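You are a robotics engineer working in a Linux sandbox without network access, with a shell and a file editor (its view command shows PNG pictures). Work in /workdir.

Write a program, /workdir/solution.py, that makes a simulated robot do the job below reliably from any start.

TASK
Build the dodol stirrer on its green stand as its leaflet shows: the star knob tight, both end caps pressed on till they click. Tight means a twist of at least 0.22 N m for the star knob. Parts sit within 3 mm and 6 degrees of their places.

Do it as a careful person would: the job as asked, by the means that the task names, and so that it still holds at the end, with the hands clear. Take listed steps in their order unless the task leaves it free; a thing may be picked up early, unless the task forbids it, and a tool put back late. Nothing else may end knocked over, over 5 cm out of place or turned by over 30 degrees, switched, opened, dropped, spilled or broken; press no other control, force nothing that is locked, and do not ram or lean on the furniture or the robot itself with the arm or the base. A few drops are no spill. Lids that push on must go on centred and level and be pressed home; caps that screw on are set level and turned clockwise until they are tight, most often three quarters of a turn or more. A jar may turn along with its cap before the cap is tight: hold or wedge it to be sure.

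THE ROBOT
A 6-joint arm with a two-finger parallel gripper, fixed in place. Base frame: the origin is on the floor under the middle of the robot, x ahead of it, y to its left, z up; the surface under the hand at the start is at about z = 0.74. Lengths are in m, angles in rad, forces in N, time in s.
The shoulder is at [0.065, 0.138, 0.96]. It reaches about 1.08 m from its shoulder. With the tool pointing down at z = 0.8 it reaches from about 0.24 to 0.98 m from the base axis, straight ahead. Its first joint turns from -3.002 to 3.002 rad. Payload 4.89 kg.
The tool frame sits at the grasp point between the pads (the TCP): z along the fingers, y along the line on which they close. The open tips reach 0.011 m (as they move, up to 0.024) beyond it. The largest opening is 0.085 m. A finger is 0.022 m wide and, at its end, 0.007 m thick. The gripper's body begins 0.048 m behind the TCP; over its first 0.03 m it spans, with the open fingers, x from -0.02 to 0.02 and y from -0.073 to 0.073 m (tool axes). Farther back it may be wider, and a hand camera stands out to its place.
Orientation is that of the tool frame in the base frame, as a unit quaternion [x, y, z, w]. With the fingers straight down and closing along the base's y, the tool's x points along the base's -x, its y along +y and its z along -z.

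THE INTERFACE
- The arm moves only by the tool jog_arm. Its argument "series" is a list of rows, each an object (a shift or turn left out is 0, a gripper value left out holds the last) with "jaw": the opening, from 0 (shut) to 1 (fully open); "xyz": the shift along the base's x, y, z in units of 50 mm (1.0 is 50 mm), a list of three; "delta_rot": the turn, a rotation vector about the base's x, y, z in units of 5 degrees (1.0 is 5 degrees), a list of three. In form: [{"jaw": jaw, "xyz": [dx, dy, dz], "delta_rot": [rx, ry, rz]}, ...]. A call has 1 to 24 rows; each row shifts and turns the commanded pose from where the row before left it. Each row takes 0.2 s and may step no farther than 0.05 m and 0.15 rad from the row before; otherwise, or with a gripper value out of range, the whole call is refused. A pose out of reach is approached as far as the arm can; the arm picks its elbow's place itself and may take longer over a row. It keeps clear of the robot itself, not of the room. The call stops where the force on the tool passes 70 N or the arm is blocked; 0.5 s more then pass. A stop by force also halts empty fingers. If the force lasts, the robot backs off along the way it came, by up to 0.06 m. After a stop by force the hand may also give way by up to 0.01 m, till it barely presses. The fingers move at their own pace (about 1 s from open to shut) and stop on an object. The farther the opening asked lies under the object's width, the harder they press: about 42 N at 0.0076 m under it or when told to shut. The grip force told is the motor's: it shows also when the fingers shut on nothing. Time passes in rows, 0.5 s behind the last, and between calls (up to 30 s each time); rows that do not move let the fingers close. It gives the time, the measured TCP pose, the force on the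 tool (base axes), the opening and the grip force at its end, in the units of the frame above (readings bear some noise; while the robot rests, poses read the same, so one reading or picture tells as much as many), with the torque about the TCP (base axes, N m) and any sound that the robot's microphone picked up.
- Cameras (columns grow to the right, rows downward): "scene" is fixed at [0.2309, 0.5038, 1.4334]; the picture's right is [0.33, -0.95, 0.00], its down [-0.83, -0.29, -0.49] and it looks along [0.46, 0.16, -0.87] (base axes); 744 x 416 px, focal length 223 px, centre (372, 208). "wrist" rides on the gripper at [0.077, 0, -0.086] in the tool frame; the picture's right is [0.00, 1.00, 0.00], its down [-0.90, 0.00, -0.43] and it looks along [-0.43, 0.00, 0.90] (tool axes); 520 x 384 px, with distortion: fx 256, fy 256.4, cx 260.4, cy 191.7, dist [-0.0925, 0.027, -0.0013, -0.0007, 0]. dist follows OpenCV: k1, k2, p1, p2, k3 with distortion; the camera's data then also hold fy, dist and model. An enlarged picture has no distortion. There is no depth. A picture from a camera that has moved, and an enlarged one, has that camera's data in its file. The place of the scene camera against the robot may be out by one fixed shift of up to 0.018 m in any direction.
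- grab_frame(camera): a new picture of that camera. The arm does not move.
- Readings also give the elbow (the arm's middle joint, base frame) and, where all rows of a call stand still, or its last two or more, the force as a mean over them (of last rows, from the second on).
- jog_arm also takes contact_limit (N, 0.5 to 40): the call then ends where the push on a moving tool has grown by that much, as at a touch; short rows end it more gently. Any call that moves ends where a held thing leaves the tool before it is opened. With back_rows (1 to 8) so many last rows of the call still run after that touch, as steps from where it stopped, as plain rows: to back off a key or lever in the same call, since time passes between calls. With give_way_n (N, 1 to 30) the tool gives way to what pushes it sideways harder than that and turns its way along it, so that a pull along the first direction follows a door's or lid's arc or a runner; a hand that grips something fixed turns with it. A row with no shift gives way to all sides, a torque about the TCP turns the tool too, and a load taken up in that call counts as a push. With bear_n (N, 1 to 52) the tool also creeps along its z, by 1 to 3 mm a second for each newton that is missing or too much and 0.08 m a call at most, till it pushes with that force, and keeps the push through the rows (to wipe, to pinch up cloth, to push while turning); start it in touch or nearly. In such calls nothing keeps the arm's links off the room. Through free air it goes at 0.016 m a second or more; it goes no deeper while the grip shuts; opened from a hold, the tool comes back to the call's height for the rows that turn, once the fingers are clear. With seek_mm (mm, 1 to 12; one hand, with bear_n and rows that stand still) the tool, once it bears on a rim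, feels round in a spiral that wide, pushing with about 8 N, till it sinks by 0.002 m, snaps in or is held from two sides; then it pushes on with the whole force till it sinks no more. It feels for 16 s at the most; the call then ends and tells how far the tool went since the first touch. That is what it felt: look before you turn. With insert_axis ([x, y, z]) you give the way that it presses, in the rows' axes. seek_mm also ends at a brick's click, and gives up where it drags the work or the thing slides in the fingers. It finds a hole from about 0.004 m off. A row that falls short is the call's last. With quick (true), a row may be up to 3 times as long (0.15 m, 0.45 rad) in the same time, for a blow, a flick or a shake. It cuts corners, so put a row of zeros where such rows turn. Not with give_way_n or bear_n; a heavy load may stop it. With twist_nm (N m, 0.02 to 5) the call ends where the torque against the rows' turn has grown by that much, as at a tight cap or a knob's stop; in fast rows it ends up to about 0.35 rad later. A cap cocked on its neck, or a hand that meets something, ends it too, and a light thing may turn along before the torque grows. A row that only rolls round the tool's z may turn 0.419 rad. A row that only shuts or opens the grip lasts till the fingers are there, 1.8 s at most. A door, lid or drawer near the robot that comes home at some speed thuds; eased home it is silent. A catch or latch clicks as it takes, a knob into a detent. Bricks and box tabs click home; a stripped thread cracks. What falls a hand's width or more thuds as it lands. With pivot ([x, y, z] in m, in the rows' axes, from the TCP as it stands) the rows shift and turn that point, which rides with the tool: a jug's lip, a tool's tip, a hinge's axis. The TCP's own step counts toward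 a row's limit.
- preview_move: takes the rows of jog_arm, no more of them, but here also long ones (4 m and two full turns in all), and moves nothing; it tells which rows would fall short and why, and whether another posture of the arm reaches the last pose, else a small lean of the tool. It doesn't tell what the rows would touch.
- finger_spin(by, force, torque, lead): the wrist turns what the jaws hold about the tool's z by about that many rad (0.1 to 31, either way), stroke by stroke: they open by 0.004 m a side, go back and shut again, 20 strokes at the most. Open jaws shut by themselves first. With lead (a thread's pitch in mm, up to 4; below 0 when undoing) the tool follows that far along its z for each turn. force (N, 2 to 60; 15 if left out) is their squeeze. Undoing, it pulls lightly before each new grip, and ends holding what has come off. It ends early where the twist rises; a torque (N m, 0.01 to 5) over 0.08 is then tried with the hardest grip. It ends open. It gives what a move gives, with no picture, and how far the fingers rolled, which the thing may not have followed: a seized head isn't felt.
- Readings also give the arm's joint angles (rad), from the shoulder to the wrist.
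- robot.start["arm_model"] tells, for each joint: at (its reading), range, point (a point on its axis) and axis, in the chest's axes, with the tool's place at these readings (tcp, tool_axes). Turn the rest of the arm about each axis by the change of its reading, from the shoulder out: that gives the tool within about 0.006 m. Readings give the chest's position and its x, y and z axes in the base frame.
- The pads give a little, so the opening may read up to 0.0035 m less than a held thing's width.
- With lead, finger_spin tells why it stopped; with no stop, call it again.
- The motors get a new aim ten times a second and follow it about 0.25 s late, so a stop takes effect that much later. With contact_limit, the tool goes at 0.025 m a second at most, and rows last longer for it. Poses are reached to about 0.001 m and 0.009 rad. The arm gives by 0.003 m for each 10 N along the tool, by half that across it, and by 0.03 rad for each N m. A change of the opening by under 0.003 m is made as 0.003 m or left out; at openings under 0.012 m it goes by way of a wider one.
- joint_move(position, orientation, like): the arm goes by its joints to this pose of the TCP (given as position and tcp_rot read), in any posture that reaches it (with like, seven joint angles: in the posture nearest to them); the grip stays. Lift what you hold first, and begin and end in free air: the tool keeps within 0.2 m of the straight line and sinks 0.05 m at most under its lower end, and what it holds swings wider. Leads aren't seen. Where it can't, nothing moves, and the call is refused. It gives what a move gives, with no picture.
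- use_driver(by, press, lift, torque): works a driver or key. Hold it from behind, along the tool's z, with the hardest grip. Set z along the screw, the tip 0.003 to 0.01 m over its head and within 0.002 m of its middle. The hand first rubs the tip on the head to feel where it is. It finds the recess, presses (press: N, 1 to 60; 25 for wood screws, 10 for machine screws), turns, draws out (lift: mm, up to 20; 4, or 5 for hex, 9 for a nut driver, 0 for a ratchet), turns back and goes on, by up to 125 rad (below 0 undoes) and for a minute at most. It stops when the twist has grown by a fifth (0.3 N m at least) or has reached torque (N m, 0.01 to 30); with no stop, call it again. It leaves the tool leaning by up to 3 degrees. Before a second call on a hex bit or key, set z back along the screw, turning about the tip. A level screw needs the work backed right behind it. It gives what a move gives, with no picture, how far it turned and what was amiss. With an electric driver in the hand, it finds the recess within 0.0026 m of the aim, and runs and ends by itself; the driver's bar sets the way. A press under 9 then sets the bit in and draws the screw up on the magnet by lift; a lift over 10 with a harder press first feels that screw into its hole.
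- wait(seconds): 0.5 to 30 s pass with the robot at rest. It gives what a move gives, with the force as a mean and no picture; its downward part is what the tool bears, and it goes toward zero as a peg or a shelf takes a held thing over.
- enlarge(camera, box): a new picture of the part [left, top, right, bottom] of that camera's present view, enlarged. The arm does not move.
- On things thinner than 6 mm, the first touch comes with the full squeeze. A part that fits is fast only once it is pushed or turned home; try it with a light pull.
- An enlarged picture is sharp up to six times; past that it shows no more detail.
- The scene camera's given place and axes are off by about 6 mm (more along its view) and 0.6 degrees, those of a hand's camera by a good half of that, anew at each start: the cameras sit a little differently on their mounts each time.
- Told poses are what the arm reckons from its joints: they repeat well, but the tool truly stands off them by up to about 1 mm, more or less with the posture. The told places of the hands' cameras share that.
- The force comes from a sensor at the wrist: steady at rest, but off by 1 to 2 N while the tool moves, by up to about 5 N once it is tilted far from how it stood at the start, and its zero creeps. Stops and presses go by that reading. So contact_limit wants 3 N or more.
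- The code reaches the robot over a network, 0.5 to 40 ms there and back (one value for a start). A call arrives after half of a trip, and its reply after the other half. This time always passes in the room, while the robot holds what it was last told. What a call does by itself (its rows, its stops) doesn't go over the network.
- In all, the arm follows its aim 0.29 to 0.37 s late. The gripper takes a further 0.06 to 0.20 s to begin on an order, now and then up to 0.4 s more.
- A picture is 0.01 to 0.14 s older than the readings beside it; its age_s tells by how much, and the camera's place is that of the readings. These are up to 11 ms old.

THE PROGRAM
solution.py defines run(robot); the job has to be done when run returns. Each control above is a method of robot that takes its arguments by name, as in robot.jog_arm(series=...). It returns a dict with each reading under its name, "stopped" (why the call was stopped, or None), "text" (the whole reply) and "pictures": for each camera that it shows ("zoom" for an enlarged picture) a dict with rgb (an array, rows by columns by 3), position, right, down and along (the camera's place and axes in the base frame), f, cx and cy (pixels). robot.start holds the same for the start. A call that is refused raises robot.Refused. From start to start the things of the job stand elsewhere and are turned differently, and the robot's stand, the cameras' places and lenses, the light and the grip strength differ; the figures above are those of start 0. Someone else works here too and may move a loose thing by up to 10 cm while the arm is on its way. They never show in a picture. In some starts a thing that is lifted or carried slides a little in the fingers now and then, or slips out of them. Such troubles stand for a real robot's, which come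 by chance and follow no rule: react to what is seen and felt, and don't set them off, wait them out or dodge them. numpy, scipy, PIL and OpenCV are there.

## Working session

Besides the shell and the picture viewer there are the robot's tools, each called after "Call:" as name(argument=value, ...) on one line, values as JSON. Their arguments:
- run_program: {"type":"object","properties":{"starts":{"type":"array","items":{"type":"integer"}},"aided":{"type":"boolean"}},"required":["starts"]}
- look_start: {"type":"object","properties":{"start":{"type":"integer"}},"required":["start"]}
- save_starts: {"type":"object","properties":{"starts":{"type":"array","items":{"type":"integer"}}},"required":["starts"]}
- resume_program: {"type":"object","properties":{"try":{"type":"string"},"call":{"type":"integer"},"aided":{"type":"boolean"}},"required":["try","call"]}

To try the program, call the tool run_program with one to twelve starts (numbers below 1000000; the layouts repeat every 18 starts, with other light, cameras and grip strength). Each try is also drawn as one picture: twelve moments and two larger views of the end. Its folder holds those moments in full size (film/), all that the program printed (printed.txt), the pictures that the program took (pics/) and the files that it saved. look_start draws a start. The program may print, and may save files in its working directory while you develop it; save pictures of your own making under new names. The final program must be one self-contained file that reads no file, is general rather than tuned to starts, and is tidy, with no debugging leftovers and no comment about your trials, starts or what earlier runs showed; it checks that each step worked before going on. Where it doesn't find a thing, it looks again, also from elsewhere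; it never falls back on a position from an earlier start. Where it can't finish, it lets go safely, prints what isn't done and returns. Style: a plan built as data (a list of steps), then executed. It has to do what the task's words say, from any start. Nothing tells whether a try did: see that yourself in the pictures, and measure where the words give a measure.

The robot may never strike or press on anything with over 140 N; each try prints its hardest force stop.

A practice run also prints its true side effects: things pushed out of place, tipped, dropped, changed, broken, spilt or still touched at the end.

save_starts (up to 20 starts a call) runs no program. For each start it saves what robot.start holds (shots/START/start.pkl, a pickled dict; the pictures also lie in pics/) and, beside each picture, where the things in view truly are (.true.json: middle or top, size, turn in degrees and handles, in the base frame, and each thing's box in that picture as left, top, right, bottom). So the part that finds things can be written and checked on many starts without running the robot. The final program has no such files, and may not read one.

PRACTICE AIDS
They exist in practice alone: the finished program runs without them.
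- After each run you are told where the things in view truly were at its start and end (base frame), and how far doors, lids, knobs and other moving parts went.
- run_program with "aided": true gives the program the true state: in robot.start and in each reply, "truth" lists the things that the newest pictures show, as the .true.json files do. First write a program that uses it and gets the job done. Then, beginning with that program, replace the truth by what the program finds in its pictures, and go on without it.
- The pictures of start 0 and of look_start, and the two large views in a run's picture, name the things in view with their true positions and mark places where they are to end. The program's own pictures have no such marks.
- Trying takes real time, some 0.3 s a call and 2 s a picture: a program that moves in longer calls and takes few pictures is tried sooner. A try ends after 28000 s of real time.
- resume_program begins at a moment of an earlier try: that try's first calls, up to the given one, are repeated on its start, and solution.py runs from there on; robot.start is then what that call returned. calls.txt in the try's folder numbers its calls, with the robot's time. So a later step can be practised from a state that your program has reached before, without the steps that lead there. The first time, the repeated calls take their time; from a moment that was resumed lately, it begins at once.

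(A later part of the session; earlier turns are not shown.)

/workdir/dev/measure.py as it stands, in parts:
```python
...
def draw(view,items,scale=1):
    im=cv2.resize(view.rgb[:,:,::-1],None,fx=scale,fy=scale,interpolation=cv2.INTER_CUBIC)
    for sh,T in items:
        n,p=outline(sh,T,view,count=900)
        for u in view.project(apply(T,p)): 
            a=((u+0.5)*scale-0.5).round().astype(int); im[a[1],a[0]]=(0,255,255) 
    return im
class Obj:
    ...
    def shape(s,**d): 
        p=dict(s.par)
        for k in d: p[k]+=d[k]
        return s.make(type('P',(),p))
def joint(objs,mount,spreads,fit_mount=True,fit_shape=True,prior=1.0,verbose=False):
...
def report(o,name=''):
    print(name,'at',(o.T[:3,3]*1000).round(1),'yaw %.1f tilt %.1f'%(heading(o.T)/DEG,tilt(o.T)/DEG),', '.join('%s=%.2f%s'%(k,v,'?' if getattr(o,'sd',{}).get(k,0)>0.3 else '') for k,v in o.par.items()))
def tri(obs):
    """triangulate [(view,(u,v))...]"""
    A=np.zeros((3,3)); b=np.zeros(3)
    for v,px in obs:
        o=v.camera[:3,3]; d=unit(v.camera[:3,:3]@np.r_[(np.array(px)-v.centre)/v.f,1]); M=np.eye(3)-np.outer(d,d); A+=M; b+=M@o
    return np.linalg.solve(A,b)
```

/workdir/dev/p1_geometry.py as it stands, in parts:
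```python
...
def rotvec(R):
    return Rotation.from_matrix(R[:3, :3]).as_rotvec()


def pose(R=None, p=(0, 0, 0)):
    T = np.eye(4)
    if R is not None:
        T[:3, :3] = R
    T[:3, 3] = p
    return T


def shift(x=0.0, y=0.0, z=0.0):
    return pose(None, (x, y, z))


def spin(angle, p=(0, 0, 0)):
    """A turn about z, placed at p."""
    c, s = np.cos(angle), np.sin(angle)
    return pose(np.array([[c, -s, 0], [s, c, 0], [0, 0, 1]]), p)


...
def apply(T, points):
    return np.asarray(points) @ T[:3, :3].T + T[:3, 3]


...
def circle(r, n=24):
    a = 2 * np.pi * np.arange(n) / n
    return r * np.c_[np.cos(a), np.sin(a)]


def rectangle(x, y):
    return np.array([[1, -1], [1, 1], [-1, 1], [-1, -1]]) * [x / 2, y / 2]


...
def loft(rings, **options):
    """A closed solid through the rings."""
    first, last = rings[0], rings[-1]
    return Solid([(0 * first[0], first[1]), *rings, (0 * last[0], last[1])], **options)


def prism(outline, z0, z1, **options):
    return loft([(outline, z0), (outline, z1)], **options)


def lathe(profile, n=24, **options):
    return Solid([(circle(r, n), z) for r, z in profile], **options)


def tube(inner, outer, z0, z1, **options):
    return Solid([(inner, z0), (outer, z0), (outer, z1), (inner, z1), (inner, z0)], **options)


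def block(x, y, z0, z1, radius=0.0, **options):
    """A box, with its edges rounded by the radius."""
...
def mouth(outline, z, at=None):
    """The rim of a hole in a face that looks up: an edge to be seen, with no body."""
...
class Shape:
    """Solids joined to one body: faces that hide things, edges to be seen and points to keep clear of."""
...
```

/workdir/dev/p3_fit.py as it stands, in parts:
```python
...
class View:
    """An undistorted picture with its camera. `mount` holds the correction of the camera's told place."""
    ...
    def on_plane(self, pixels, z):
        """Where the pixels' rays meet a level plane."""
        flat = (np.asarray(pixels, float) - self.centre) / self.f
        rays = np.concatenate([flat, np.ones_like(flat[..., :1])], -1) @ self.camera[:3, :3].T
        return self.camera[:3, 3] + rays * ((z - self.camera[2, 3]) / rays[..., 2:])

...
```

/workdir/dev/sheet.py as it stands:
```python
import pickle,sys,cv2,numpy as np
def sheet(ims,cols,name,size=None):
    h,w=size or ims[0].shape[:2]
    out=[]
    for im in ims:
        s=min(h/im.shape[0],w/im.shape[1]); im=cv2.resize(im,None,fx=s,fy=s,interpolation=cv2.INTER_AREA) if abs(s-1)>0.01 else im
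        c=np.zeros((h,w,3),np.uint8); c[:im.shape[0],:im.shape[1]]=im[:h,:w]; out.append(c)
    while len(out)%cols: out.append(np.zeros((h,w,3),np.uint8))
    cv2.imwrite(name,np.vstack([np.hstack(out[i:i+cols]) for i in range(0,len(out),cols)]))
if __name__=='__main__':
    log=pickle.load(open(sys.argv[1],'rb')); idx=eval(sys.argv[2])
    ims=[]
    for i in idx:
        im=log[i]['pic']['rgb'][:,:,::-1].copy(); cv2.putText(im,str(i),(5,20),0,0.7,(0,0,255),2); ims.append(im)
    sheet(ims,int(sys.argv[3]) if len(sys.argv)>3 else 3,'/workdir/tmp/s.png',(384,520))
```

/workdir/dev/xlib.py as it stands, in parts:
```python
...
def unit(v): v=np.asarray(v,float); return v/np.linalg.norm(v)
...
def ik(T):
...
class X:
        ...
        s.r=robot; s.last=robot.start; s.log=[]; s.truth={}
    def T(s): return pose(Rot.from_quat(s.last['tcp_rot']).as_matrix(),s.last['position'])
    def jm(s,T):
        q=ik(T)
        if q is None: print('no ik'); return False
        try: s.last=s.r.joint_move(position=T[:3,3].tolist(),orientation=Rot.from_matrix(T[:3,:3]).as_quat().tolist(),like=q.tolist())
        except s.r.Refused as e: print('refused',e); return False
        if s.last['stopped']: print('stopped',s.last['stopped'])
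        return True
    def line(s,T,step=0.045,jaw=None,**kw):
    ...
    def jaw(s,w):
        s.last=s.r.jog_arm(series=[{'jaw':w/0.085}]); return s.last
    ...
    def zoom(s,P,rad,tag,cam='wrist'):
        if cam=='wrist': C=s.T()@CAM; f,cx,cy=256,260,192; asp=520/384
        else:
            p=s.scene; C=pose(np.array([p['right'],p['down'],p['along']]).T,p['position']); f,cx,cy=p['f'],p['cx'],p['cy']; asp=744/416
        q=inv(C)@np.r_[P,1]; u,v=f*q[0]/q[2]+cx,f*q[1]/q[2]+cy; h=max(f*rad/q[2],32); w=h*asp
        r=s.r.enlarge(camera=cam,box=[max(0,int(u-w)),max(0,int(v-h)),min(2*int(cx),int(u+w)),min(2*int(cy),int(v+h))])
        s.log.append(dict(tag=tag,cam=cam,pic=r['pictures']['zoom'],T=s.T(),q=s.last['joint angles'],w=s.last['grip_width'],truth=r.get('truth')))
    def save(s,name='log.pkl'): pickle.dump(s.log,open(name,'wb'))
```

View /workdir/tmp/s.png

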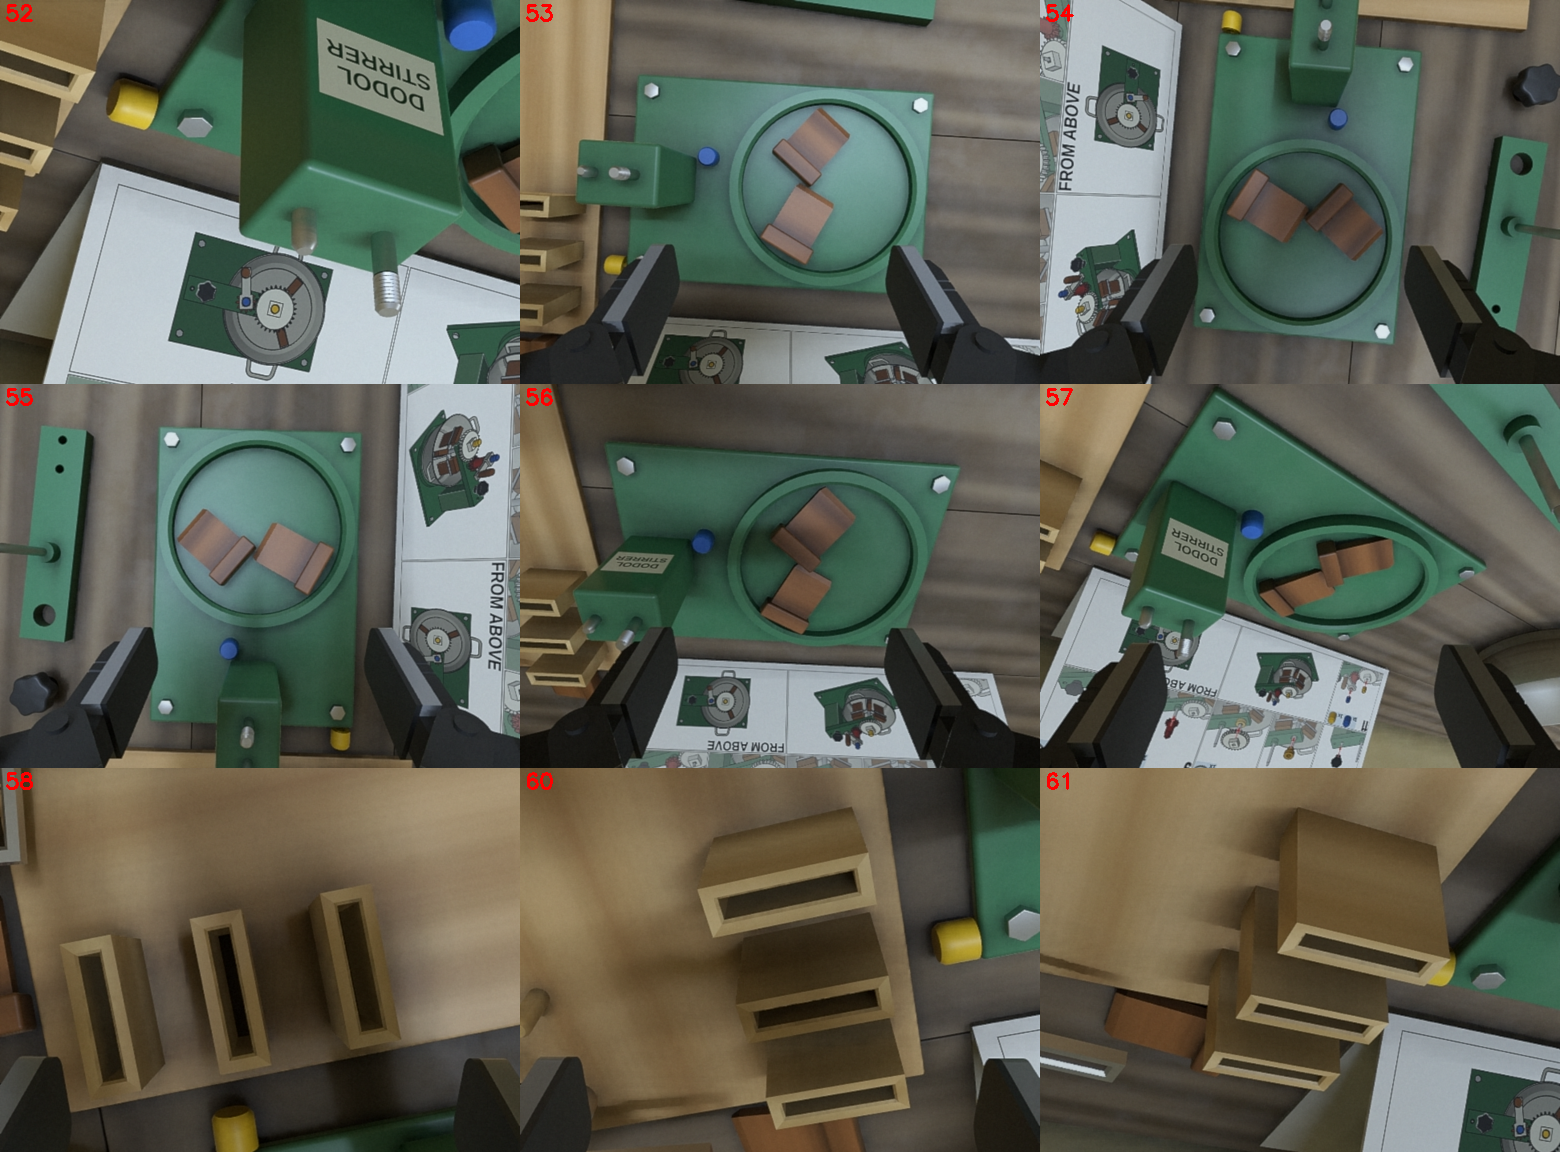

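```bash
cd /workdir; cat > dev/m1.py <<'E'
from measure import *
np.set_printoptions(suppress=True,precision=1)
log=pickle.load(open('/workdir/runs/004_start12/log.pkl','rb'))
mount=np.eye(4); V=[View(e['pic'],mount) for e in log]
if __name__=='__main__':
    c=[V[55].on_plane(p,0.75) for p in [(160,44),(361,49),(152,336),(353,345)]]
    print('plate',np.array(c)*1000,np.linalg.norm(c[0]-c[1]),np.linalg.norm(c[0]-c[2]))
    ring=V[55].on_plane((257,150),0.762); print('ring',ring*1000)
    yaw=np.arctan2(*(c[2]-c[0])[[1,0]]); S=spin(yaw,[*ring[:2],0.74]); print(yaw/DEG)
    L=lambda p:apply(inv(S),p)*1000
    print(L(c))
    print('stud',L(tri([(V[48],(394,126)),(V[51],(394,212)),(V[52],(388,309))])))
    print('dowel',L(tri([(V[48],(284,142)),(V[51],(281,197)),(V[52],(304,247))])))
    pt=tri([(V[48],(422,56)),(V[51],(432,92)),(V[52],(462,215))]); print('post',L(pt),L(V[48].on_plane([(237,76),(422,56),(438,204),(254,223)],pt[2])))
    print('ring',L(V[55].on_plane([(160,150),(171,150),(345,150),(355,150)],0.762)))
    print('bolts',L(V[55].on_plane([(171,56),(348,61),(165,323),(338,329)],0.755)))
    B=spin(-45*DEG,[0.686,0.318,0.74]); L=lambda p:apply(inv(B),p)*1000
    print('holder',L(V[58].on_plane([(61,175),(111,167),(88,332),(191,150),(242,142),(270,297),(320,125),(371,117),(401,272),(206,163),(229,159),(253,286)],0.798)))
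    print('peg',L(tri([(V[4],(367,147)),(V[5],(146,191))])))
    S=spin(128*DEG,[0.821,0.406,0.748]); L=lambda p:apply(inv(S),p)*1000
    print('shaft tip',L(tri([(V[4],(257,150)),(V[5],(271,264)),(V[6],(227,292)),(V[7],(229,331))])))
    a=tri([(V[4],(301,304)),(V[5],(254,64)),(V[6],(382,162))]);print('arm',L(a))
    print(L(V[4].on_plane([(301,304),(265,309),(248,203),(283,199),(259,210),(276,208),(291,294),(274,297),(361,56),(382,82),(128,96),(116,129)],a[2])))
    a=tri([(V[4],(258,158)),(V[5],(263,226)),(V[6],(231,212)),(V[7],(234,218))]);print('collar',L(a),L(V[4].on_plane([(226,158),(291,158)],a[2])))
    a=tri([(V[4],(257,152)),(V[6],(227,277)),(V[7],(229,311))]);print('square top',L(a))
    a=tri([(V[4],(257,154)),(V[6],(229,240)),(V[7],(231,266))]);print('square foot',L(a))
    A=spin(131*DEG,[0.323,0.43,0.74]); L=lambda p:apply(inv(A),p)*1000
    a=tri([(V[13],(115,124)),(V[16],(103,102)),(V[17],(154,36))]);print('arm corner',L(a),L(V[13].on_plane([(115,124),(421,193),(143,165),(126,165),(355,212),(397,222)],a[2])))
    print('axle',L(tri([(V[13],(226,185)),(V[16],(228,230)),(V[17],(238,247))])),L(tri([(V[13],(232,185)),(V[16],(235,163)),(V[17],(240,140))])))
E
cd dev; python3 m1.py
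```

```text
plate [[316.4 577.7 750. ]
 [456.1 717.8 750. ]
 [520.  374.7 750. ]
 [661.8 512.3 750. ]] 0.19788944335159697 0.2875602585564278
ring [459.2 574.4 762. ]
-44.92554566704901
[[-103.5  -98.5   10. ]
 [-103.5   99.3   10. ]
 [ 184.1  -98.5   10. ]
 [ 187.3   99.1   10. ]]
stud [137.   -1.3 129. ]
dowel [165.7  -1.5 115.6]
post [121.6 -22.5 103.5] [[176.9 -23.8 103.5]
 [121.3 -23.1 103.5]
 [121.9  21.4 103.5]
 [177.2  20.4 103.5]]
ring [[  2.4 -91.8  22. ]
 [  2.1 -81.4  22. ]
 [ -2.2  83.1  22. ]
 [ -2.4  92.5  22. ]]
bolts [[-89.8 -85.9  15. ]
 [-89.3  85.6  15. ]
 [168.8 -84.6  15. ]
 [169.9  82.7  15. ]]
holder [[ -57.6  148.    58. ]
 [ -58.3  130.6   58. ]
 [-112.3  149.5   58. ]
 [ -57.9  102.6   58. ]
 [ -58.6   84.9   58. ]
 [-112.7   85.9   58. ]
 [ -58.2   57.5   58. ]
 [ -58.9   39.7   58. ]
 [-113.1   40.    58. ]
 [ -63.3   98.4   58. ]
 [ -63.5   90.4   58. ]
 [-107.9   90.9   58. ]]
peg [39.4 93.7 26. ]
shaft tip [-14.5  -0.  144. ]
arm [58.   9.  79.3]
[[ 55.6   8.9  79.3]
 [ 54.9  -8.2  79.3]
 [  4.3  -7.3  79.3]
 [  5.4   9.3  79.3]
 [  8.5  -2.8  79.3]
 [  9.    5.3  79.3]
 [ 50.1   5.1  79.3]
 [ 50.1  -3.   79.3]
 [-54.5  57.2  79.3]
 [-40.7  64.8  79.3]
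 [-55.2 -54.1  79.3]
 [-40.9 -62.4  79.3]]
collar [-14.2  -0.1  85.9] [[-17.9 -13.5  85.9]
 [-12.7  16.   85.9]]
square top [-14.3   0.3 134.7]
square foot [-14.4   0.8 111.6]
arm corner [-102.3   23.8   13.2] [[-102.3   23.7   13.2]
 [ 104.6   21.6   13.2]
 [ -78.7    1.2   13.2]
 [ -89.6   -1.2   13.2]
 [  64.6    0.2   13.2]
 [  93.1   -0.4   13.2]]
axle [-17.2  -0.3  89.3] [-17.8   0.6  16. ]
```

```bash
cd /workdir/dev; cat > mods.py <<'E'
from measure import *
def teeth(n,root,tip,w0,w1,wm=None,rm=None):
    pts=[]
    for k in range(n):
        prof=[(root,-w0/2),(rm,-wm/2),(tip,-w1/2),(tip,w1/2),(rm,wm/2),(root,w0/2)]
        R=spin(2*np.pi*k/n)[:2,:2]; pts+= [R@np.array(p) for p in prof]
    return np.array(pts)
def stand(p):
    return Shape(block(p.L,p.W,0,10,p.rr,at=shift(p.cx)),
      tube(circle(p.ri,48),circle(p.ro,48),10,p.rz),
      block(p.pl,p.pw,8,p.pz,p.pr,at=shift(p.px)),
      lathe([(p.sr,p.pz),(p.sr,p.sz-p.sc),(p.st,p.sz),(0,p.sz)],at=shift(p.sx)),
      lathe([(p.dr,p.pz),(p.dr,p.dz-p.dc),(p.dt,p.dz),(0,p.dz)],at=shift(p.dx)))
STAND=dict(L=290,W=200,cx=42,rr=1.5,ri=82,ro=92,rz=20,pl=56,pw=44,px=152,pz=103,pr=2.5,sr=4,sz=129,sc=2,st=3,sx=139,dr=3.5,dz=116,dc=2,dt=2.3,dx=167)
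def pan(p):
    h=[]
    for s in (1,-1):
        pts=[(-p.h0,s*p.y0,p.z0),(-p.h1,s*p.y1,p.z1),(p.h1,s*p.y1,p.z1),(p.h0,s*p.y0,p.z0)]
        h+=[rod(a,b,p.hr) for a,b in zip(pts,pts[1:])]
    return Shape(lathe([(0,0),(p.r0,0),(p.r0+0.01,p.z2),(p.r1,p.H),(p.r2,p.H),(p.r3,p.zf),(0,p.zf)],48,crease=40*DEG),lathe([(p.pr,p.zf),(p.pr,p.pz-p.pc),(p.pt,p.pz),(0,p.pz)]),*h)
PAN=dict(r0=79,z2=8,r1=103.5,H=72,r2=100.5,r3=76,zf=4,pr=4.5,pz=32,pc=2,pt=3,h0=30,y0=97,z0=64,h1=25,y1=131,z1=64,hr=3.5)
def shaft(p):
    s=[lathe([(p.bore,0),(p.r0,0),(p.r0,p.z0),(p.r1,p.z0),(p.r1,p.z1),(p.r2,p.z1),(p.r2,p.z2),(p.r3,p.z2),(p.r3,p.z3),(0,p.z3)]),
       loft([(rectangle(p.sq,p.sq),p.z3),(rectangle(p.sq,p.sq),p.z4-p.qc),(rectangle(p.qt,p.qt),p.z4)],crease=15*DEG),
       lathe([(p.r5,p.z4),(p.r5,p.H-p.c5),(p.t5,p.H),(0,p.H)])]
    for k in range(3):
        A=spin(k*120*DEG)
        s+=[tube(rectangle(p.sl,p.sw),rectangle(p.al,p.aw),p.az0,p.az1,at=A@shift(p.ax)),
            block(p.ax-p.al/2-4,p.bw,p.bz0,p.bz1,at=A@shift((p.ax-p.al/2+4)/2))]
    return Shape(*s)
SHAFT=dict(bore=5,r0=10,z0=45,r1=5.5,z1=82,r2=14,z2=86,r3=5.5,z3=112,sq=8.5,z4=135,qc=2,qt=6.5,r5=3,H=146,c5=1.5,t5=2,sl=44,sw=8,al=54,aw=17,az0=52,az1=60,ax=47,bw=10,bz0=53,bz1=59)
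def paddle(p):
    return Shape(loft([(rectangle(p.w0,p.t0),0),(rectangle(p.w,p.t),p.c),(rectangle(p.w,p.t),p.z)],crease=12*DEG),block(p.hw,p.ht,p.z,p.H,p.rr))
PADDLE=dict(w0=38,t0=3,w=42,t=7,c=5,z=50,hw=50,ht=16,H=64,rr=2)
def arm(p):
    return Shape(block(p.L,p.W,0,p.t,at=shift(p.cx)),mouth(circle(p.r0),p.t),mouth(circle(p.r1),p.t,at=shift(p.x1)),mouth(circle(p.r2),p.t,at=shift(p.x2)),
       lathe([(p.br,p.t),(p.br,p.bz),(p.ar,p.bz),(p.ar,p.az-p.ac),(p.at,p.az),(p.tr,p.az),(p.tr,p.H-p.tc),(p.tt,p.H),(0,p.H)],at=shift(p.ax)))
ARM=dict(L=206,W=44,t=12,cx=79,r0=11,r1=4.5,x1=143.5,r2=4.2,x2=172,br=10,bz=20,ar=4.5,az=81,ac=1.5,at=3.5,tr=3,H=92,tc=1.5,tt=2,ax=61)
def bush(p):
    return Shape(lathe([(p.ri,0),(p.r0,0),(p.r1,p.c),(p.r1,p.z),(p.r2,p.z),(p.r2,p.H),(p.ri,p.H),(p.ri,0)]))
BUSH=dict(ri=6,r0=9.5,r1=10.5,c=2,z=13,r2=15.5,H=23)
def large(p):
    return Shape(prism(teeth(28,p.root,p.tip,p.w0,p.w1,p.wm,p.rm),0,p.tz),lathe([(p.r,p.tz),(p.r,p.z),(0,p.z)],48),tube(rectangle(p.sq,p.sq),rectangle(p.hub,p.hub),p.z,p.H))
LARGE=dict(root=38.5,tip=44.5,w0=4.5,w1=1.8,wm=4,rm=42,tz=10,r=38.5,z=12,sq=9,hub=28,H=22)
def small(p):
    return Shape(prism(teeth(12,p.root,p.tip,p.w0,p.w1,p.wm,p.rm)@spin(15*DEG)[:2,:2],0,p.tz),lathe([(p.r,p.tz),(p.r,p.z),(0,p.z)]),block(p.sq,p.sq,p.z,p.H),mouth(circle(p.bore),p.H))
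SMALL=dict(root=14,tip=21,w0=4,w1=1.8,wm=4,rm=18,tz=10,r=12,z=44,sq=15,H=58,bore=5)
def crank(p):
    return Shape(tube(rectangle(p.sq,p.sq),rectangle(p.hub,p.hub),0,p.hz),block(p.x1-p.hub/2+2,p.w,p.z0,p.z1,p.rr,at=shift((p.x1+p.hub/2-2)/2)),
      lathe([(p.r0,p.z1),(p.r1,p.za),(p.r2,p.zb),(p.r3,p.H-p.c),(p.r4,p.H),(0,p.H)],at=shift(p.hx),crease=80*DEG))
CRANK=dict(sq=15.5,hub=27,hz=12,x1=64.5,w=18,z0=0,z1=7,rr=1.5,r0=7,r1=9,za=20,r2=10,zb=33,r3=8.5,c=2.5,r4=6,H=48,hx=54)
def star(r,a,n=36):
    t=2*np.pi*np.arange(n)/n; return (r+a*np.cos(6*t))[:,None]*circle(1,n)
def knob(p):
    return Shape(lathe([(p.bore,0),(p.r0,0),(p.r0,p.z0)]),loft([(star(p.r,p.a),p.z0),(star(p.r,p.a),p.H-p.c),(star(p.r-0.3*p.c,p.a),p.H-0.3*p.c),(star(p.r-p.c,p.a),p.H)],crease=50*DEG))
KNOB=dict(bore=4,r0=9,z0=14,r=17.7,a=1.7,H=27,c=2)
def cap(p):
    return Shape(lathe([(p.bore,p.d),(p.bore,0),(p.r0,0),(p.r,p.z),(p.r+0.01,p.H-p.c),(p.rt,p.H),(0,p.H)]))
CAP=dict(bore=3,d=10,r0=9,r=9,z=8,c=2,rt=7.5,H=16)
E
cat > m2.py <<'E'
from m1 import *
from mods import *
def at(c,yaw,dx,z,R=None): return spin(yaw*DEG,[c[0],c[1],z])@shift(-dx*MM)
O={}
O['stand']=Obj(stand,STAND,spin(-45*DEG,[0.4592,0.5744,0.74]),[V[i] for i in range(48,58)]+[V[8],V[9],V[10],V[11],V[12]],'xyc')
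O['pan']=Obj(pan,PAN,at((0.195,0.808),140,0,0.74),V[0:4],'xyc',['H'])
O['shaft']=Obj(shaft,SHAFT,at((0.821,0.406),128,14.3,0.748),V[4:8],'xyc',['H'])
O['arm']=Obj(arm,ARM,at((0.323,0.43),131,79,0.74),V[13:18],'xyc',['H'])
O['bush']=Obj(bush,BUSH,at((0.766,0.137),139,0,0.74),V[18:23],'xy',['H'])
O['small']=Obj(small,SMALL,at((0.494,0.043),-160,0,0.74),V[28:33],'xyc',['H'])
O['crank']=Obj(crank,CRANK,at((0.75,0.256),-165,25.5,0.748),V[33:38],'xyc',['H'])
O['knob']=Obj(knob,KNOB,at((0.425,0.316),-151,0,0.74),V[38:43],'xyc',['H'])
O['cap']=Obj(cap,CAP,at((0.52,0.48),3,0,0.75),V[43:48],'xy',['H'])
O['large']=Obj(large,LARGE,at((0.531,0.186),18,0,0.745),V[23:28],'xyzabc',['H'])
T=spin(96*DEG,[0.438,0.537,0.756])@pose(rot([83*DEG,0,0]))@shift(0,0,-0.032)
O['paddle']=Obj(paddle,PADDLE,T,V[8:13],'xyzabc',['H'])
def show(pairs,cols=3):
    sheet([draw(O[k].views[i],[(O[k].shape(),O[k].T)]) for k,i in pairs],cols,'/workdir/tmp/s.png',(384,520))
if __name__=='__main__':
    joint([O[k] for k in ('pan','arm','bush','small','knob','cap')],mount,[3,2,1.5,1,0.7],fit_shape=False)
    print(rotvec(mount)/DEG,mount[:3,3]*1000)
    show([('stand',5),('pan',3),('shaft',0),('shaft',3),('arm',4),('small',4),('crank',4),('large',0),('paddle',0)])
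E
time python3 m2.py
```

```text
[-0.2 -0.1 -0.3] [ 0.2 -0.3  3.6]
real	0m1.657s
user	0m2.246s
sys	0m0.317s
```

View /workdir/tmp/s.png

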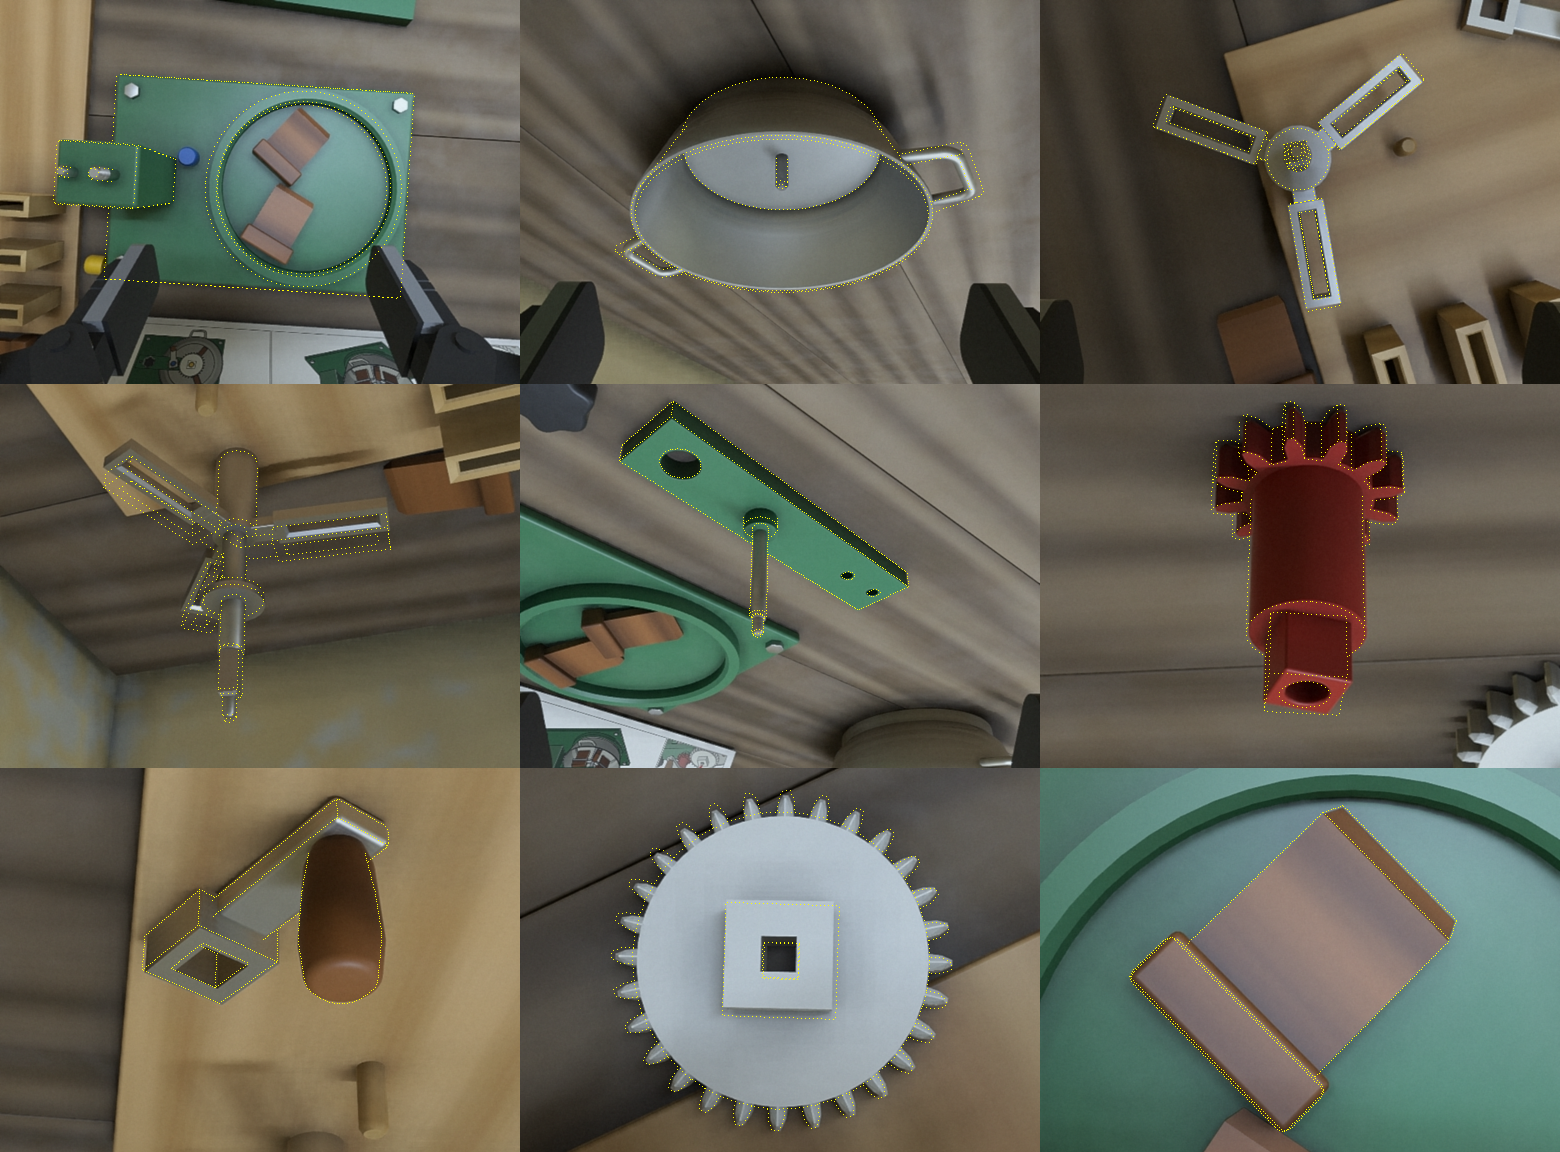

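```bash
cd /workdir/dev; cat > m3.py <<'E'
from m2 import *
O['shaft'].par.update(az0=39,az1=47,bz0=40,bz1=46,z0=46)
O['pan'].par.update(z0=62,z1=62)
joint([O[k] for k in ('pan','arm','bush','small','knob','cap')],mount,[3,2,1.5,1,0.7],fit_shape=False)
joint(list(O.values()),mount,[2,1.5,1],fit_shape=False,fit_mount=False)
joint(list(O.values()),mount,[1.2,1,1,0.7,0.7,0.5,0.5,0.3,0.3,0.2,0.2],prior=3)
np.set_printoptions(precision=3)
print(rotvec(mount)/DEG,mount[:3,3]*1000)
for k,o in O.items(): report(o,k)
pickle.dump((mount,{k:(o.par,o.T) for k,o in O.items()}),open('/workdir/tmp/fit1.pkl','wb'))
show([('stand',4),('pan',3),('shaft',2),('shaft',3),('arm',4),('small',4),('crank',4),('large',4),('stand',14)])
E
time python3 m3.py
```

```text
topology r0
topology r0
topology r0
topology r0
topology r0
[-0.338 -0.107 -0.259] [ 0.    -1.01   2.659]
stand at [455.6 576.2 740. ] yaw -44.9 tilt 0.0 L=288.70, W=198.76, cx=45.58, rr=1.84, ri=80.67, ro=92.48, rz=19.10, pl=55.54, pw=43.89, px=154.06, pz=103.87, pr=1.81, sr=3.94, sz=130.42?, sc=1.45?, st=3.05, sx=142.03, dr=3.82, dz=117.18?, dc=1.99?, dt=2.43, dx=170.09
pan at [195.  808.2 740. ] yaw 139.7 tilt 0.0 r0=79.29, z2=7.26?, r1=104.04, H=72.00, r2=101.02, r3=76.08, zf=4.65?, pr=4.98, pz=33.44?, pc=2.06?, pt=2.73?, h0=28.33?, y0=97.33?, z0=64.75?, h1=23.57, y1=130.76, z1=60.46?, hr=1.76
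shaft at [830.  394.5 748. ] yaw 127.9 tilt 0.0 bore=5.00?, r0=11.18, z0=49.00?, r1=4.24, z1=84.78?, r2=15.11, z2=88.75, r3=5.98, z3=114.29?, sq=8.54, z4=136.46?, qc=1.69?, qt=6.55?, r5=2.11, H=146.00, c5=1.58?, t5=1.93, sl=46.16, sw=10.02, al=54.19, aw=18.45, az0=43.22, az1=49.08, ax=48.23, bw=12.01, bz0=43.19?, bz1=48.48?
arm at [374.6 370.4 740. ] yaw 130.7 tilt 0.0 L=205.78, W=43.73, t=13.02, cx=78.91, r0=10.98, r1=4.16, x1=142.08, r2=4.13, x2=170.07, br=9.75, bz=24.24?, ar=3.92, az=82.67?, ac=1.07?, at=4.14, tr=2.25, H=92.00, tc=2.00?, tt=1.79, ax=60.81
bush at [765.5 136.8 740. ] yaw 139.0 tilt 0.0 ri=6.31, r0=9.76?, r1=10.95, c=2.01?, z=12.80, r2=16.07, H=23.00
small at [493.2  43.2 740. ] yaw -145.4 tilt 0.0 root=14.18, tip=20.61, w0=3.85, w1=1.47, wm=3.74, rm=18.15, tz=9.83, r=12.17, z=43.94, sq=14.41, H=58.00, bore=4.71
crank at [773.8 262.3 748. ] yaw -164.5 tilt 0.0 sq=14.51, hub=26.91, hz=13.51, x1=63.48, w=18.03, z0=-1.57, z1=6.49, rr=1.05, r0=7.33, r1=9.26, za=19.15?, r2=10.41, zb=34.95?, r3=9.07, c=1.85, r4=6.69, H=48.00, hx=54.18
knob at [424.2 316.  740. ] yaw 179.4 tilt 0.0 bore=4.00?, r0=10.21, z0=14.47, r=18.43, a=1.70, H=27.00, c=3.54
cap at [520.  479.9 750. ] yaw 3.0 tilt 0.0 bore=3.00?, d=10.00?, r0=8.89?, r=9.07, z=8.21?, c=3.14, rt=7.54, H=16.00
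large at [531.2 186.6 745.1] yaw 18.6 tilt 6.7 root=38.19, tip=44.62, w0=4.84, w1=1.44, wm=3.83, rm=41.98, tz=8.03, r=38.41, z=10.02, sq=8.69, hub=26.86, H=22.00
paddle at [406.4 533.8 752.4] yaw 96.0 tilt 83.8 w0=38.02, t0=1.01?, w=42.05, t=5.86, c=5.08, z=48.10, hw=49.79, ht=13.36, H=64.00, rr=0.20
real	0m11.804s
user	0m20.121s
sys	0m0.307s
```

View /workdir/tmp/s.png

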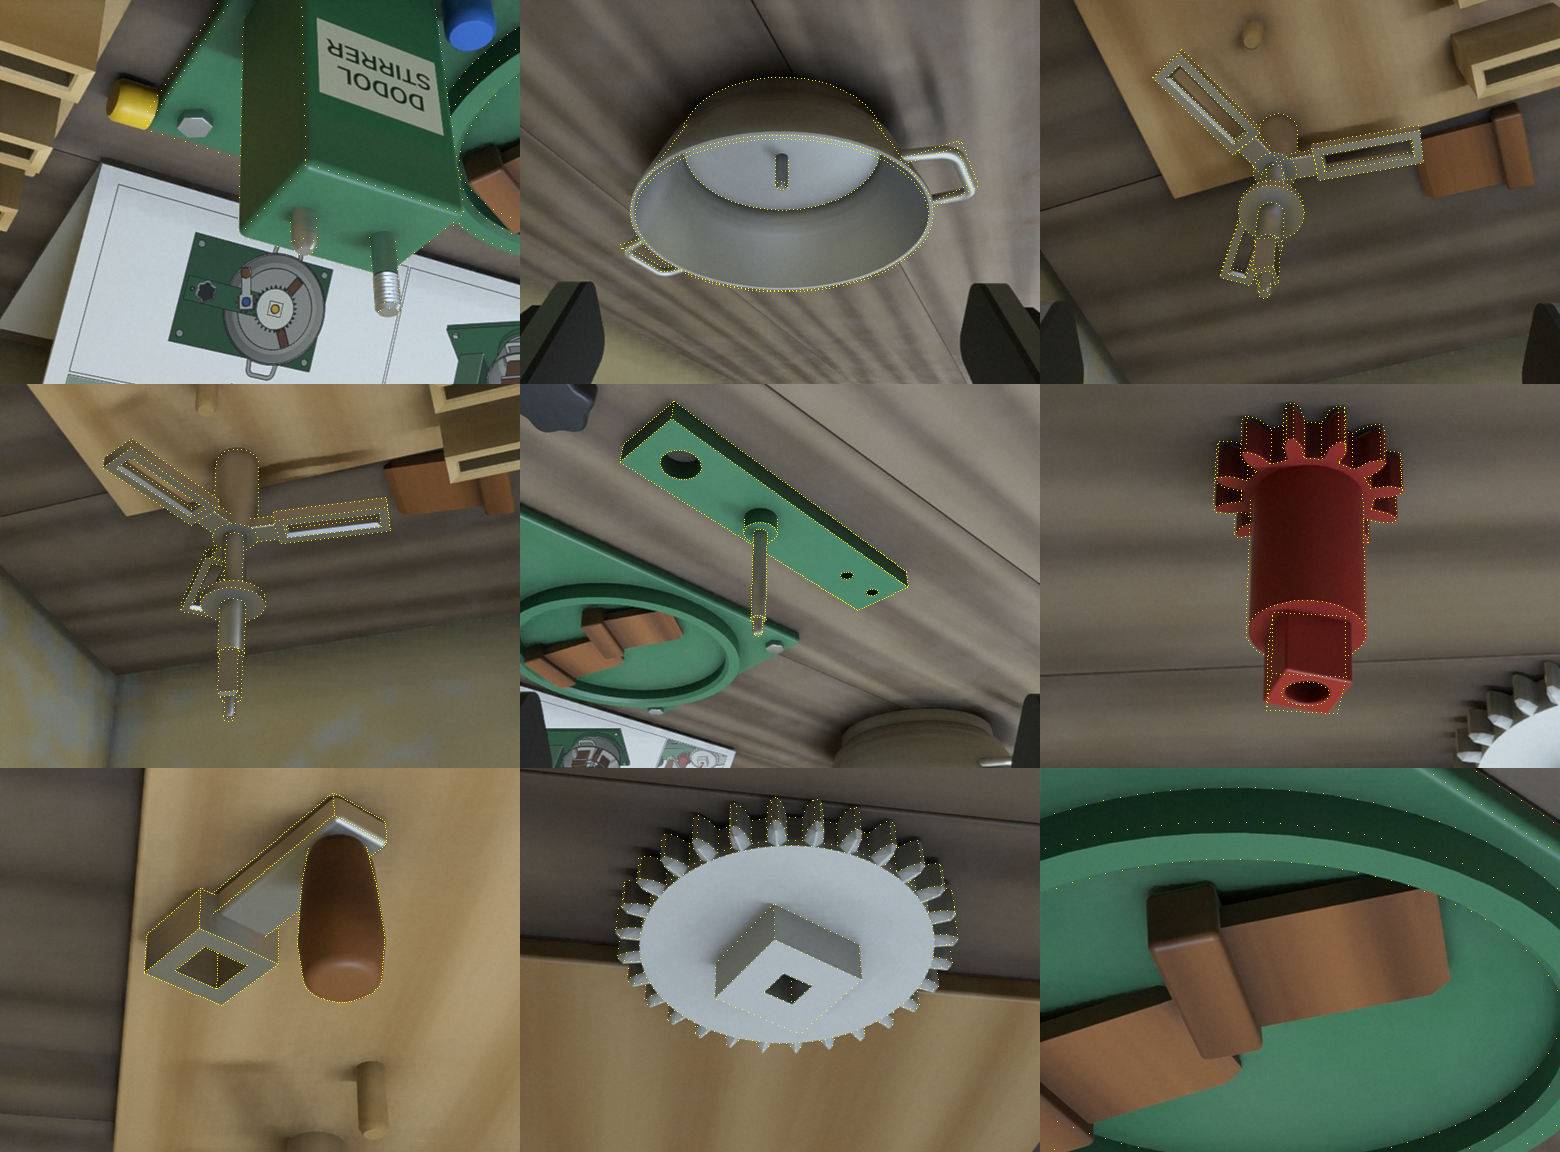

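```bash
cd /workdir; cat > solution.py <<'E'
import sys; sys.path.insert(0,'/workdir/dev')
from xlib import *
def down(yaw,p):
    y=np.array([np.cos(yaw),np.sin(yaw),0]); z=-Z
    return pose(np.array([np.cross(y,z),y,z]).T,p)
def run(robot):
    x=X(robot); x.scene=robot.start['pictures']['scene']
    def frame(a,xhint,p):
        a=unit(a); y=unit(np.cross(a,xhint)); return pose(np.array([np.cross(y,a),y,a]).T,p)
    # gripper seen by the scene camera
    P=np.array([0.40,0.55,1.05])
    for xh,w in (([0,0,1],0.085),([0,0,1],0.04),([0,0,1],0.0),([0.7,-0.7,0],0.0),([-0.7,0.7,0],0.085),([0.5,-0.5,0.7],0.085)):
        T=frame([0.7,0.7,-0.3],xh,P+[0.05,0.05,0])
        if x.jm(T):
            x.jaw(w); x.zoom(T[:3,3]-0.1*T[:3,2],0.12,'grip',cam='scene')
    x.jm(down(np.pi/2,[0.35,0.5,1.05]))
    for w in (0.085,0.06,0.04,0.02,0.0):
        x.jaw(w); T=x.T(); x.zoom(T[:3,3],0.055,'fingers')
    d=np.radians
    jobs=[('bush',[0.7655,0.1368,0.759],d(90),0.031,0.025),('small',[0.4932,0.0432,0.775],d(90),0.024,0.04),('knob',[0.4242,0.316,0.762],d(90),0.034,0.025),
          ('cap',[0.520,0.4799,0.768],d(45),0.018,0.02),('large',[0.5312,0.1866,0.778],d(108.6),0.027,0.05),('crank',[0.7738,0.2623,0.770],d(105.5),0.027,0.05),
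          ('arm',[0.3746-0.1*0.652,0.3704+0.1*0.758,0.761],d(40.7),0.044,0.11),('shaft',[0.830,0.3945,0.856],d(38),0.012,0.09),('pan',[0.195,0.8082,0.770],d(140),0.01,0.14)]
    for n,p,yaw,w,rad in jobs:
        G=down(yaw,p); U=G.copy(); U[2,3]=1.0
        if ik(G) is None: print('skip',n); continue
        if ik(U) is None: U[2,3]=0.94
        x.jm(U); x.jaw(w+0.016); A=G.copy(); A[2,3]+=0.06; x.line(A)
        f0=robot.wait(seconds=0.5)['mean force']
        x.zoom(np.array(p),rad,n+' before')
        r=x.line(G,step=0.01,contact_limit=8)
        r=x.jaw(0.0); print(n,'width',r['grip_width'],r['grip_force'],r['position'],r['wrist_force'])
        x.line(A,step=0.02); f1=robot.wait(seconds=0.5)['mean force']; print('  weight',np.subtract(f1,f0))
        x.line(U); T=x.T(); x.zoom(T[:3,3]+0.01*T[:3,2],min(rad,0.07),n+' held')
        x.jm(down(np.pi/2,[0.4,0.4,1.1]))
        for a,xh,p in (([0.6,0.8,0.1],[0.7,-0.7,0],[0.42,0.52,1.12]),([0.4,0.7,0.7],[0.7,-0.7,0],[0.40,0.44,1.17])):
            T=frame(a,xh,p)
            if x.jm(T): x.zoom(T[:3,3]+(0.05 if n=='shaft' else 0.008)*T[:3,2],rad,n+' under',cam='scene')
        x.jm(down(np.pi/2,[0.4,0.4,1.1])); x.jm(U); x.line(A); x.line(G,step=0.01,contact_limit=6); x.jaw(w+0.016); x.line(U)
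        x.save()
E
```

```text
(no output)
```

Call:
run_program(starts=[12])

```text
start 12: the program ran to its end; ended at 282 s after 194 calls; force stops 0; side effects: none; picture: runs/005_start12/film.png
truly, at the start (base frame, m): stirrer pan middle [0.195, 0.808, 0.776], turned 140.0 degrees; paddle shaft middle [0.821, 0.406, 0.821], turned 128.0 degrees; stirrer paddle middle [0.795, 0.505, 0.746], turned -134.0 degrees; stirrer paddle middle [0.438, 0.537, 0.756], turned 96.0 degrees; stirrer paddle middle [0.497, 0.583, 0.756], turned 107.0 degrees; gear arm middle [0.323, 0.43, 0.786], turned 131.0 degrees; brass bush middle [0.766, 0.137, 0.751], turned 139.0 degrees; large gear middle [0.531, 0.186, 0.756], turned 18.0 degrees; small gear middle [0.494, 0.043, 0.769], turned -160.0 degrees; crank middle [0.75, 0.256, 0.772], turned -165.0 degrees; star knob middle [0.425, 0.316, 0.753], turned -151.0 degrees; yellow end cap middle [0.659, 0.497, 0.749], turned 46.0 degrees; blue end cap middle [0.52, 0.48, 0.758], turned 3.0 degrees; stirrer parts board middle [0.686, 0.318, 0.769], turned -45.0 degrees
truly, at the end (base frame, m): stirrer pan middle [0.196, 0.809, 0.776], turned 140.0 degrees; paddle shaft middle [0.821, 0.406, 0.821], turned 128.0 degrees; stirrer paddle middle [0.795, 0.505, 0.746], turned -134.0 degrees; stirrer paddle middle [0.438, 0.537, 0.756], turned 96.0 degrees; stirrer paddle middle [0.497, 0.583, 0.756], turned 107.0 degrees; gear arm middle [0.324, 0.43, 0.786], turned 131.0 degrees; brass bush middle [0.766, 0.137, 0.751], turned 139.0 degrees; large gear middle [0.531, 0.186, 0.756], turned 19.0 degrees; small gear middle [0.493, 0.044, 0.769], turned -160.0 degrees; crank middle [0.686, 0.288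, 0.761], turned -51.0 degrees; star knob middle [0.425, 0.317, 0.753], turned -151.0 degrees; yellow end cap middle [0.659, 0.497, 0.749], turned 46.0 degrees; blue end cap middle [0.52, 0.48, 0.758], turned 3.0 degrees
pped stopped in row 2: the arm was blocked; the commanded pose is now the measured one
small width 0.024 27.1 [0.493, 0.0436, 0.7749] [0.7, 0.6, 0.2]
  weight [ 0.76 -0.01 -1.83]
refused it found no way there; nothing moved
no ik
stopped stopped in row 7: the force on the tool changed by as much as was asked; the commanded pose now lies on the row's line, as far along as the tool got
knob width 0.0388 26.4 [0.4242, 0.3161, 0.7627] [0.0, 0.2, 0.0]
  weight [0.09 0.33 0.11]
refused it found no way there; nothing moved
no ik
stopped stopped in row 2: the force on the tool changed by as much as was asked; the commanded pose now lies on the row's line, as far along as the tool got
cap width 0.0 20.7 [0.5195, 0.4809, 0.824] [-0.5, 4.2, 0.8]
  weight [-2.42  5.62 -3.3 ]
no ik
stopped stopped in row 2: the force on the tool changed by as much as was asked; the commanded pose now lies on the row's line, as far along as the tool got
stopped stopped in row 6: the force on the tool changed by as much as was asked; the commanded pose now lies on the row's line, as far along as the tool got
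large width 0.0272 26.4 [0.5312, 0.1865, 0.7807] [-0.2, -0.9, 4.7]
  weight [ 1.22 -0.6  -1.56]
refused it found no way there; nothing moved
no ik
stopped stopped in row 6: the force on the tool changed by as much as was asked; the commanded pose now lies on the row's line, as far along as the tool got
crank width 0.0268 27.0 [0.7739, 0.2624, 0.7711] [-0.7, -0.7, 4.3]
  weight [-0.3  -0.97 -1.31]
stopped stopped in row 4: the held thing left the tool; the commanded pose is now the measured one
no ik
arm width 0.044 26.6 [0.3091, 0.4457, 0.7618] [-0.4, -0.4, 0.3]
  weight [ 0.84 -0.43 -4.72]
refused it found no way there; nothing moved
no ik
stopped stopped in row 7: the force on the tool changed by as much as was asked; the commanded pose now lies on the row's line, as far along as the tool got
shaft width 0.012 27.0 [0.8303, 0.3949, 0.8617] [0.4, 0.5, 2.9]
  weight [-0.14  0.21 -3.61]
refused it found no way there; nothing moved
no ik
stopped stopped in row 7: the force on the tool changed by as much as was asked; the commanded pose now lies on the row's line, as far along as the tool got
pan width 0.01 26.5 [0.1948, 0.8076, 0.7711] [0.7, 0.1, -0.2]
  weight [ 0.64 -0.45 -5.7 ]
refused it found no way there; nothing moved
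no ik
stopped stopped in row 7: the force on the tool changed by as much as was asked; the commanded pose now lies on the row's line, as far along as the tool got
```

```bash
cd /workdir; cat runs/005*/printed.txt; python3 -c "
import pickle
l=pickle.load(open('runs/005_start12/log.pkl','rb'))
print([(i,e['tag']) for i,e in enumerate(l)])"
```

```text
no ik
no ik
no ik
stopped the arm was blocked (forearm on something outside); the commanded pose is now the measured one
stopped stopped in row 3: the arm was blocked; the commanded pose is now the measured one
stopped stopped in row 5: the arm was blocked (forearm on something outside); the commanded pose is now the measured one
bush width 0.0 22.3 [0.7376, 0.1794, 0.9268] [1.1, 0.7, 0.3]
stopped stopped in row 4: the arm was blocked; the commanded pose is now the measured one
  weight [ 0.82 -0.01  0.49]
stopped stopped in row 2: the arm was blocked; the commanded pose is now the measured one
no ik
stopped the arm was blocked (forearm on something outside); the commanded pose is now the measured one
stopped stopped in row 3: the arm was blocked; the commanded pose is now the measured one
stopped stopped in row 5: the arm was blocked; the commanded pose is now the measured one
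stopped stopped in row 2: the arm was blocked; the commanded pose is now the measured one
small width 0.024 27.1 [0.493, 0.0436, 0.7749] [0.7, 0.6, 0.2]
  weight [ 0.76 -0.01 -1.83]
refused it found no way there; nothing moved
no ik
stopped stopped in row 7: the force on the tool changed by as much as was asked; the commanded pose now lies on the row's line, as far along as the tool got
knob width 0.0388 26.4 [0.4242, 0.3161, 0.7627] [0.0, 0.2, 0.0]
  weight [0.09 0.33 0.11]
refused it found no way there; nothing moved
no ik
stopped stopped in row 2: the force on the tool changed by as much as was asked; the commanded pose now lies on the row's line, as far along as the tool got
cap width 0.0 20.7 [0.5195, 0.4809, 0.824] [-0.5, 4.2, 0.8]
  weight [-2.42  5.62 -3.3 ]
no ik
stopped stopped in row 2: the force on the tool changed by as much as was asked; the commanded pose now lies on the row's line, as far along as the tool got
stopped stopped in row 6: the force on the tool changed by as much as was asked; the commanded pose now lies on the row's line, as far along as the tool got
large width 0.0272 26.4 [0.5312, 0.1865, 0.7807] [-0.2, -0.9, 4.7]
  weight [ 1.22 -0.6  -1.56]
refused it found no way there; nothing moved
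no ik
stopped stopped in row 6: the force on the tool changed by as much as was asked; the commanded pose now lies on the row's line, as far along as the tool got
crank width 0.0268 27.0 [0.7739, 0.2624, 0.7711] [-0.7, -0.7, 4.3]
  weight [-0.3  -0.97 -1.31]
stopped stopped in row 4: the held thing left the tool; the commanded pose is now the measured one
no ik
arm width 0.044 26.6 [0.3091, 0.4457, 0.7618] [-0.4, -0.4, 0.3]
  weight [ 0.84 -0.43 -4.72]
refused it found no way there; nothing moved
no ik
stopped stopped in row 7: the force on the tool changed by as much as was asked; the commanded pose now lies on the row's line, as far along as the tool got
shaft width 0.012 27.0 [0.8303, 0.3949, 0.8617] [0.4, 0.5, 2.9]
  weight [-0.14  0.21 -3.61]
refused it found no way there; nothing moved
no ik
stopped stopped in row 7: the force on the tool changed by as much as was asked; the commanded pose now lies on the row's line, as far along as the tool got
pan width 0.01 26.5 [0.1948, 0.8076, 0.7711] [0.7, 0.1, -0.2]
  weight [ 0.64 -0.45 -5.7 ]
refused it found no way there; nothing moved
no ik
stopped stopped in row 7: the force on the tool changed by as much as was asked; the commanded pose now lies on the row's line, as far along as the tool got
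[(0, 'grip'), (1, 'grip'), (2, 'grip'), (3, 'fingers'), (4, 'fingers'), (5, 'fingers'), (6, 'fingers'), (7, 'fingers'), (8, 'bush before'), (9, 'bush held'), (10, 'bush under'), (11, 'small before'), (12, 'small held'), (13, 'knob before'), (14, 'knob held'), (15, 'cap before'), (16, 'cap held'), (17, 'cap under'), (18, 'large before'), (19, 'large held'), (20, 'crank before'), (21, 'crank held'), (22, 'crank under'), (23, 'arm before'), (24, 'arm held'), (25, 'shaft before'), (26, 'shaft held'), (27, 'pan before'), (28, 'pan held')]
```

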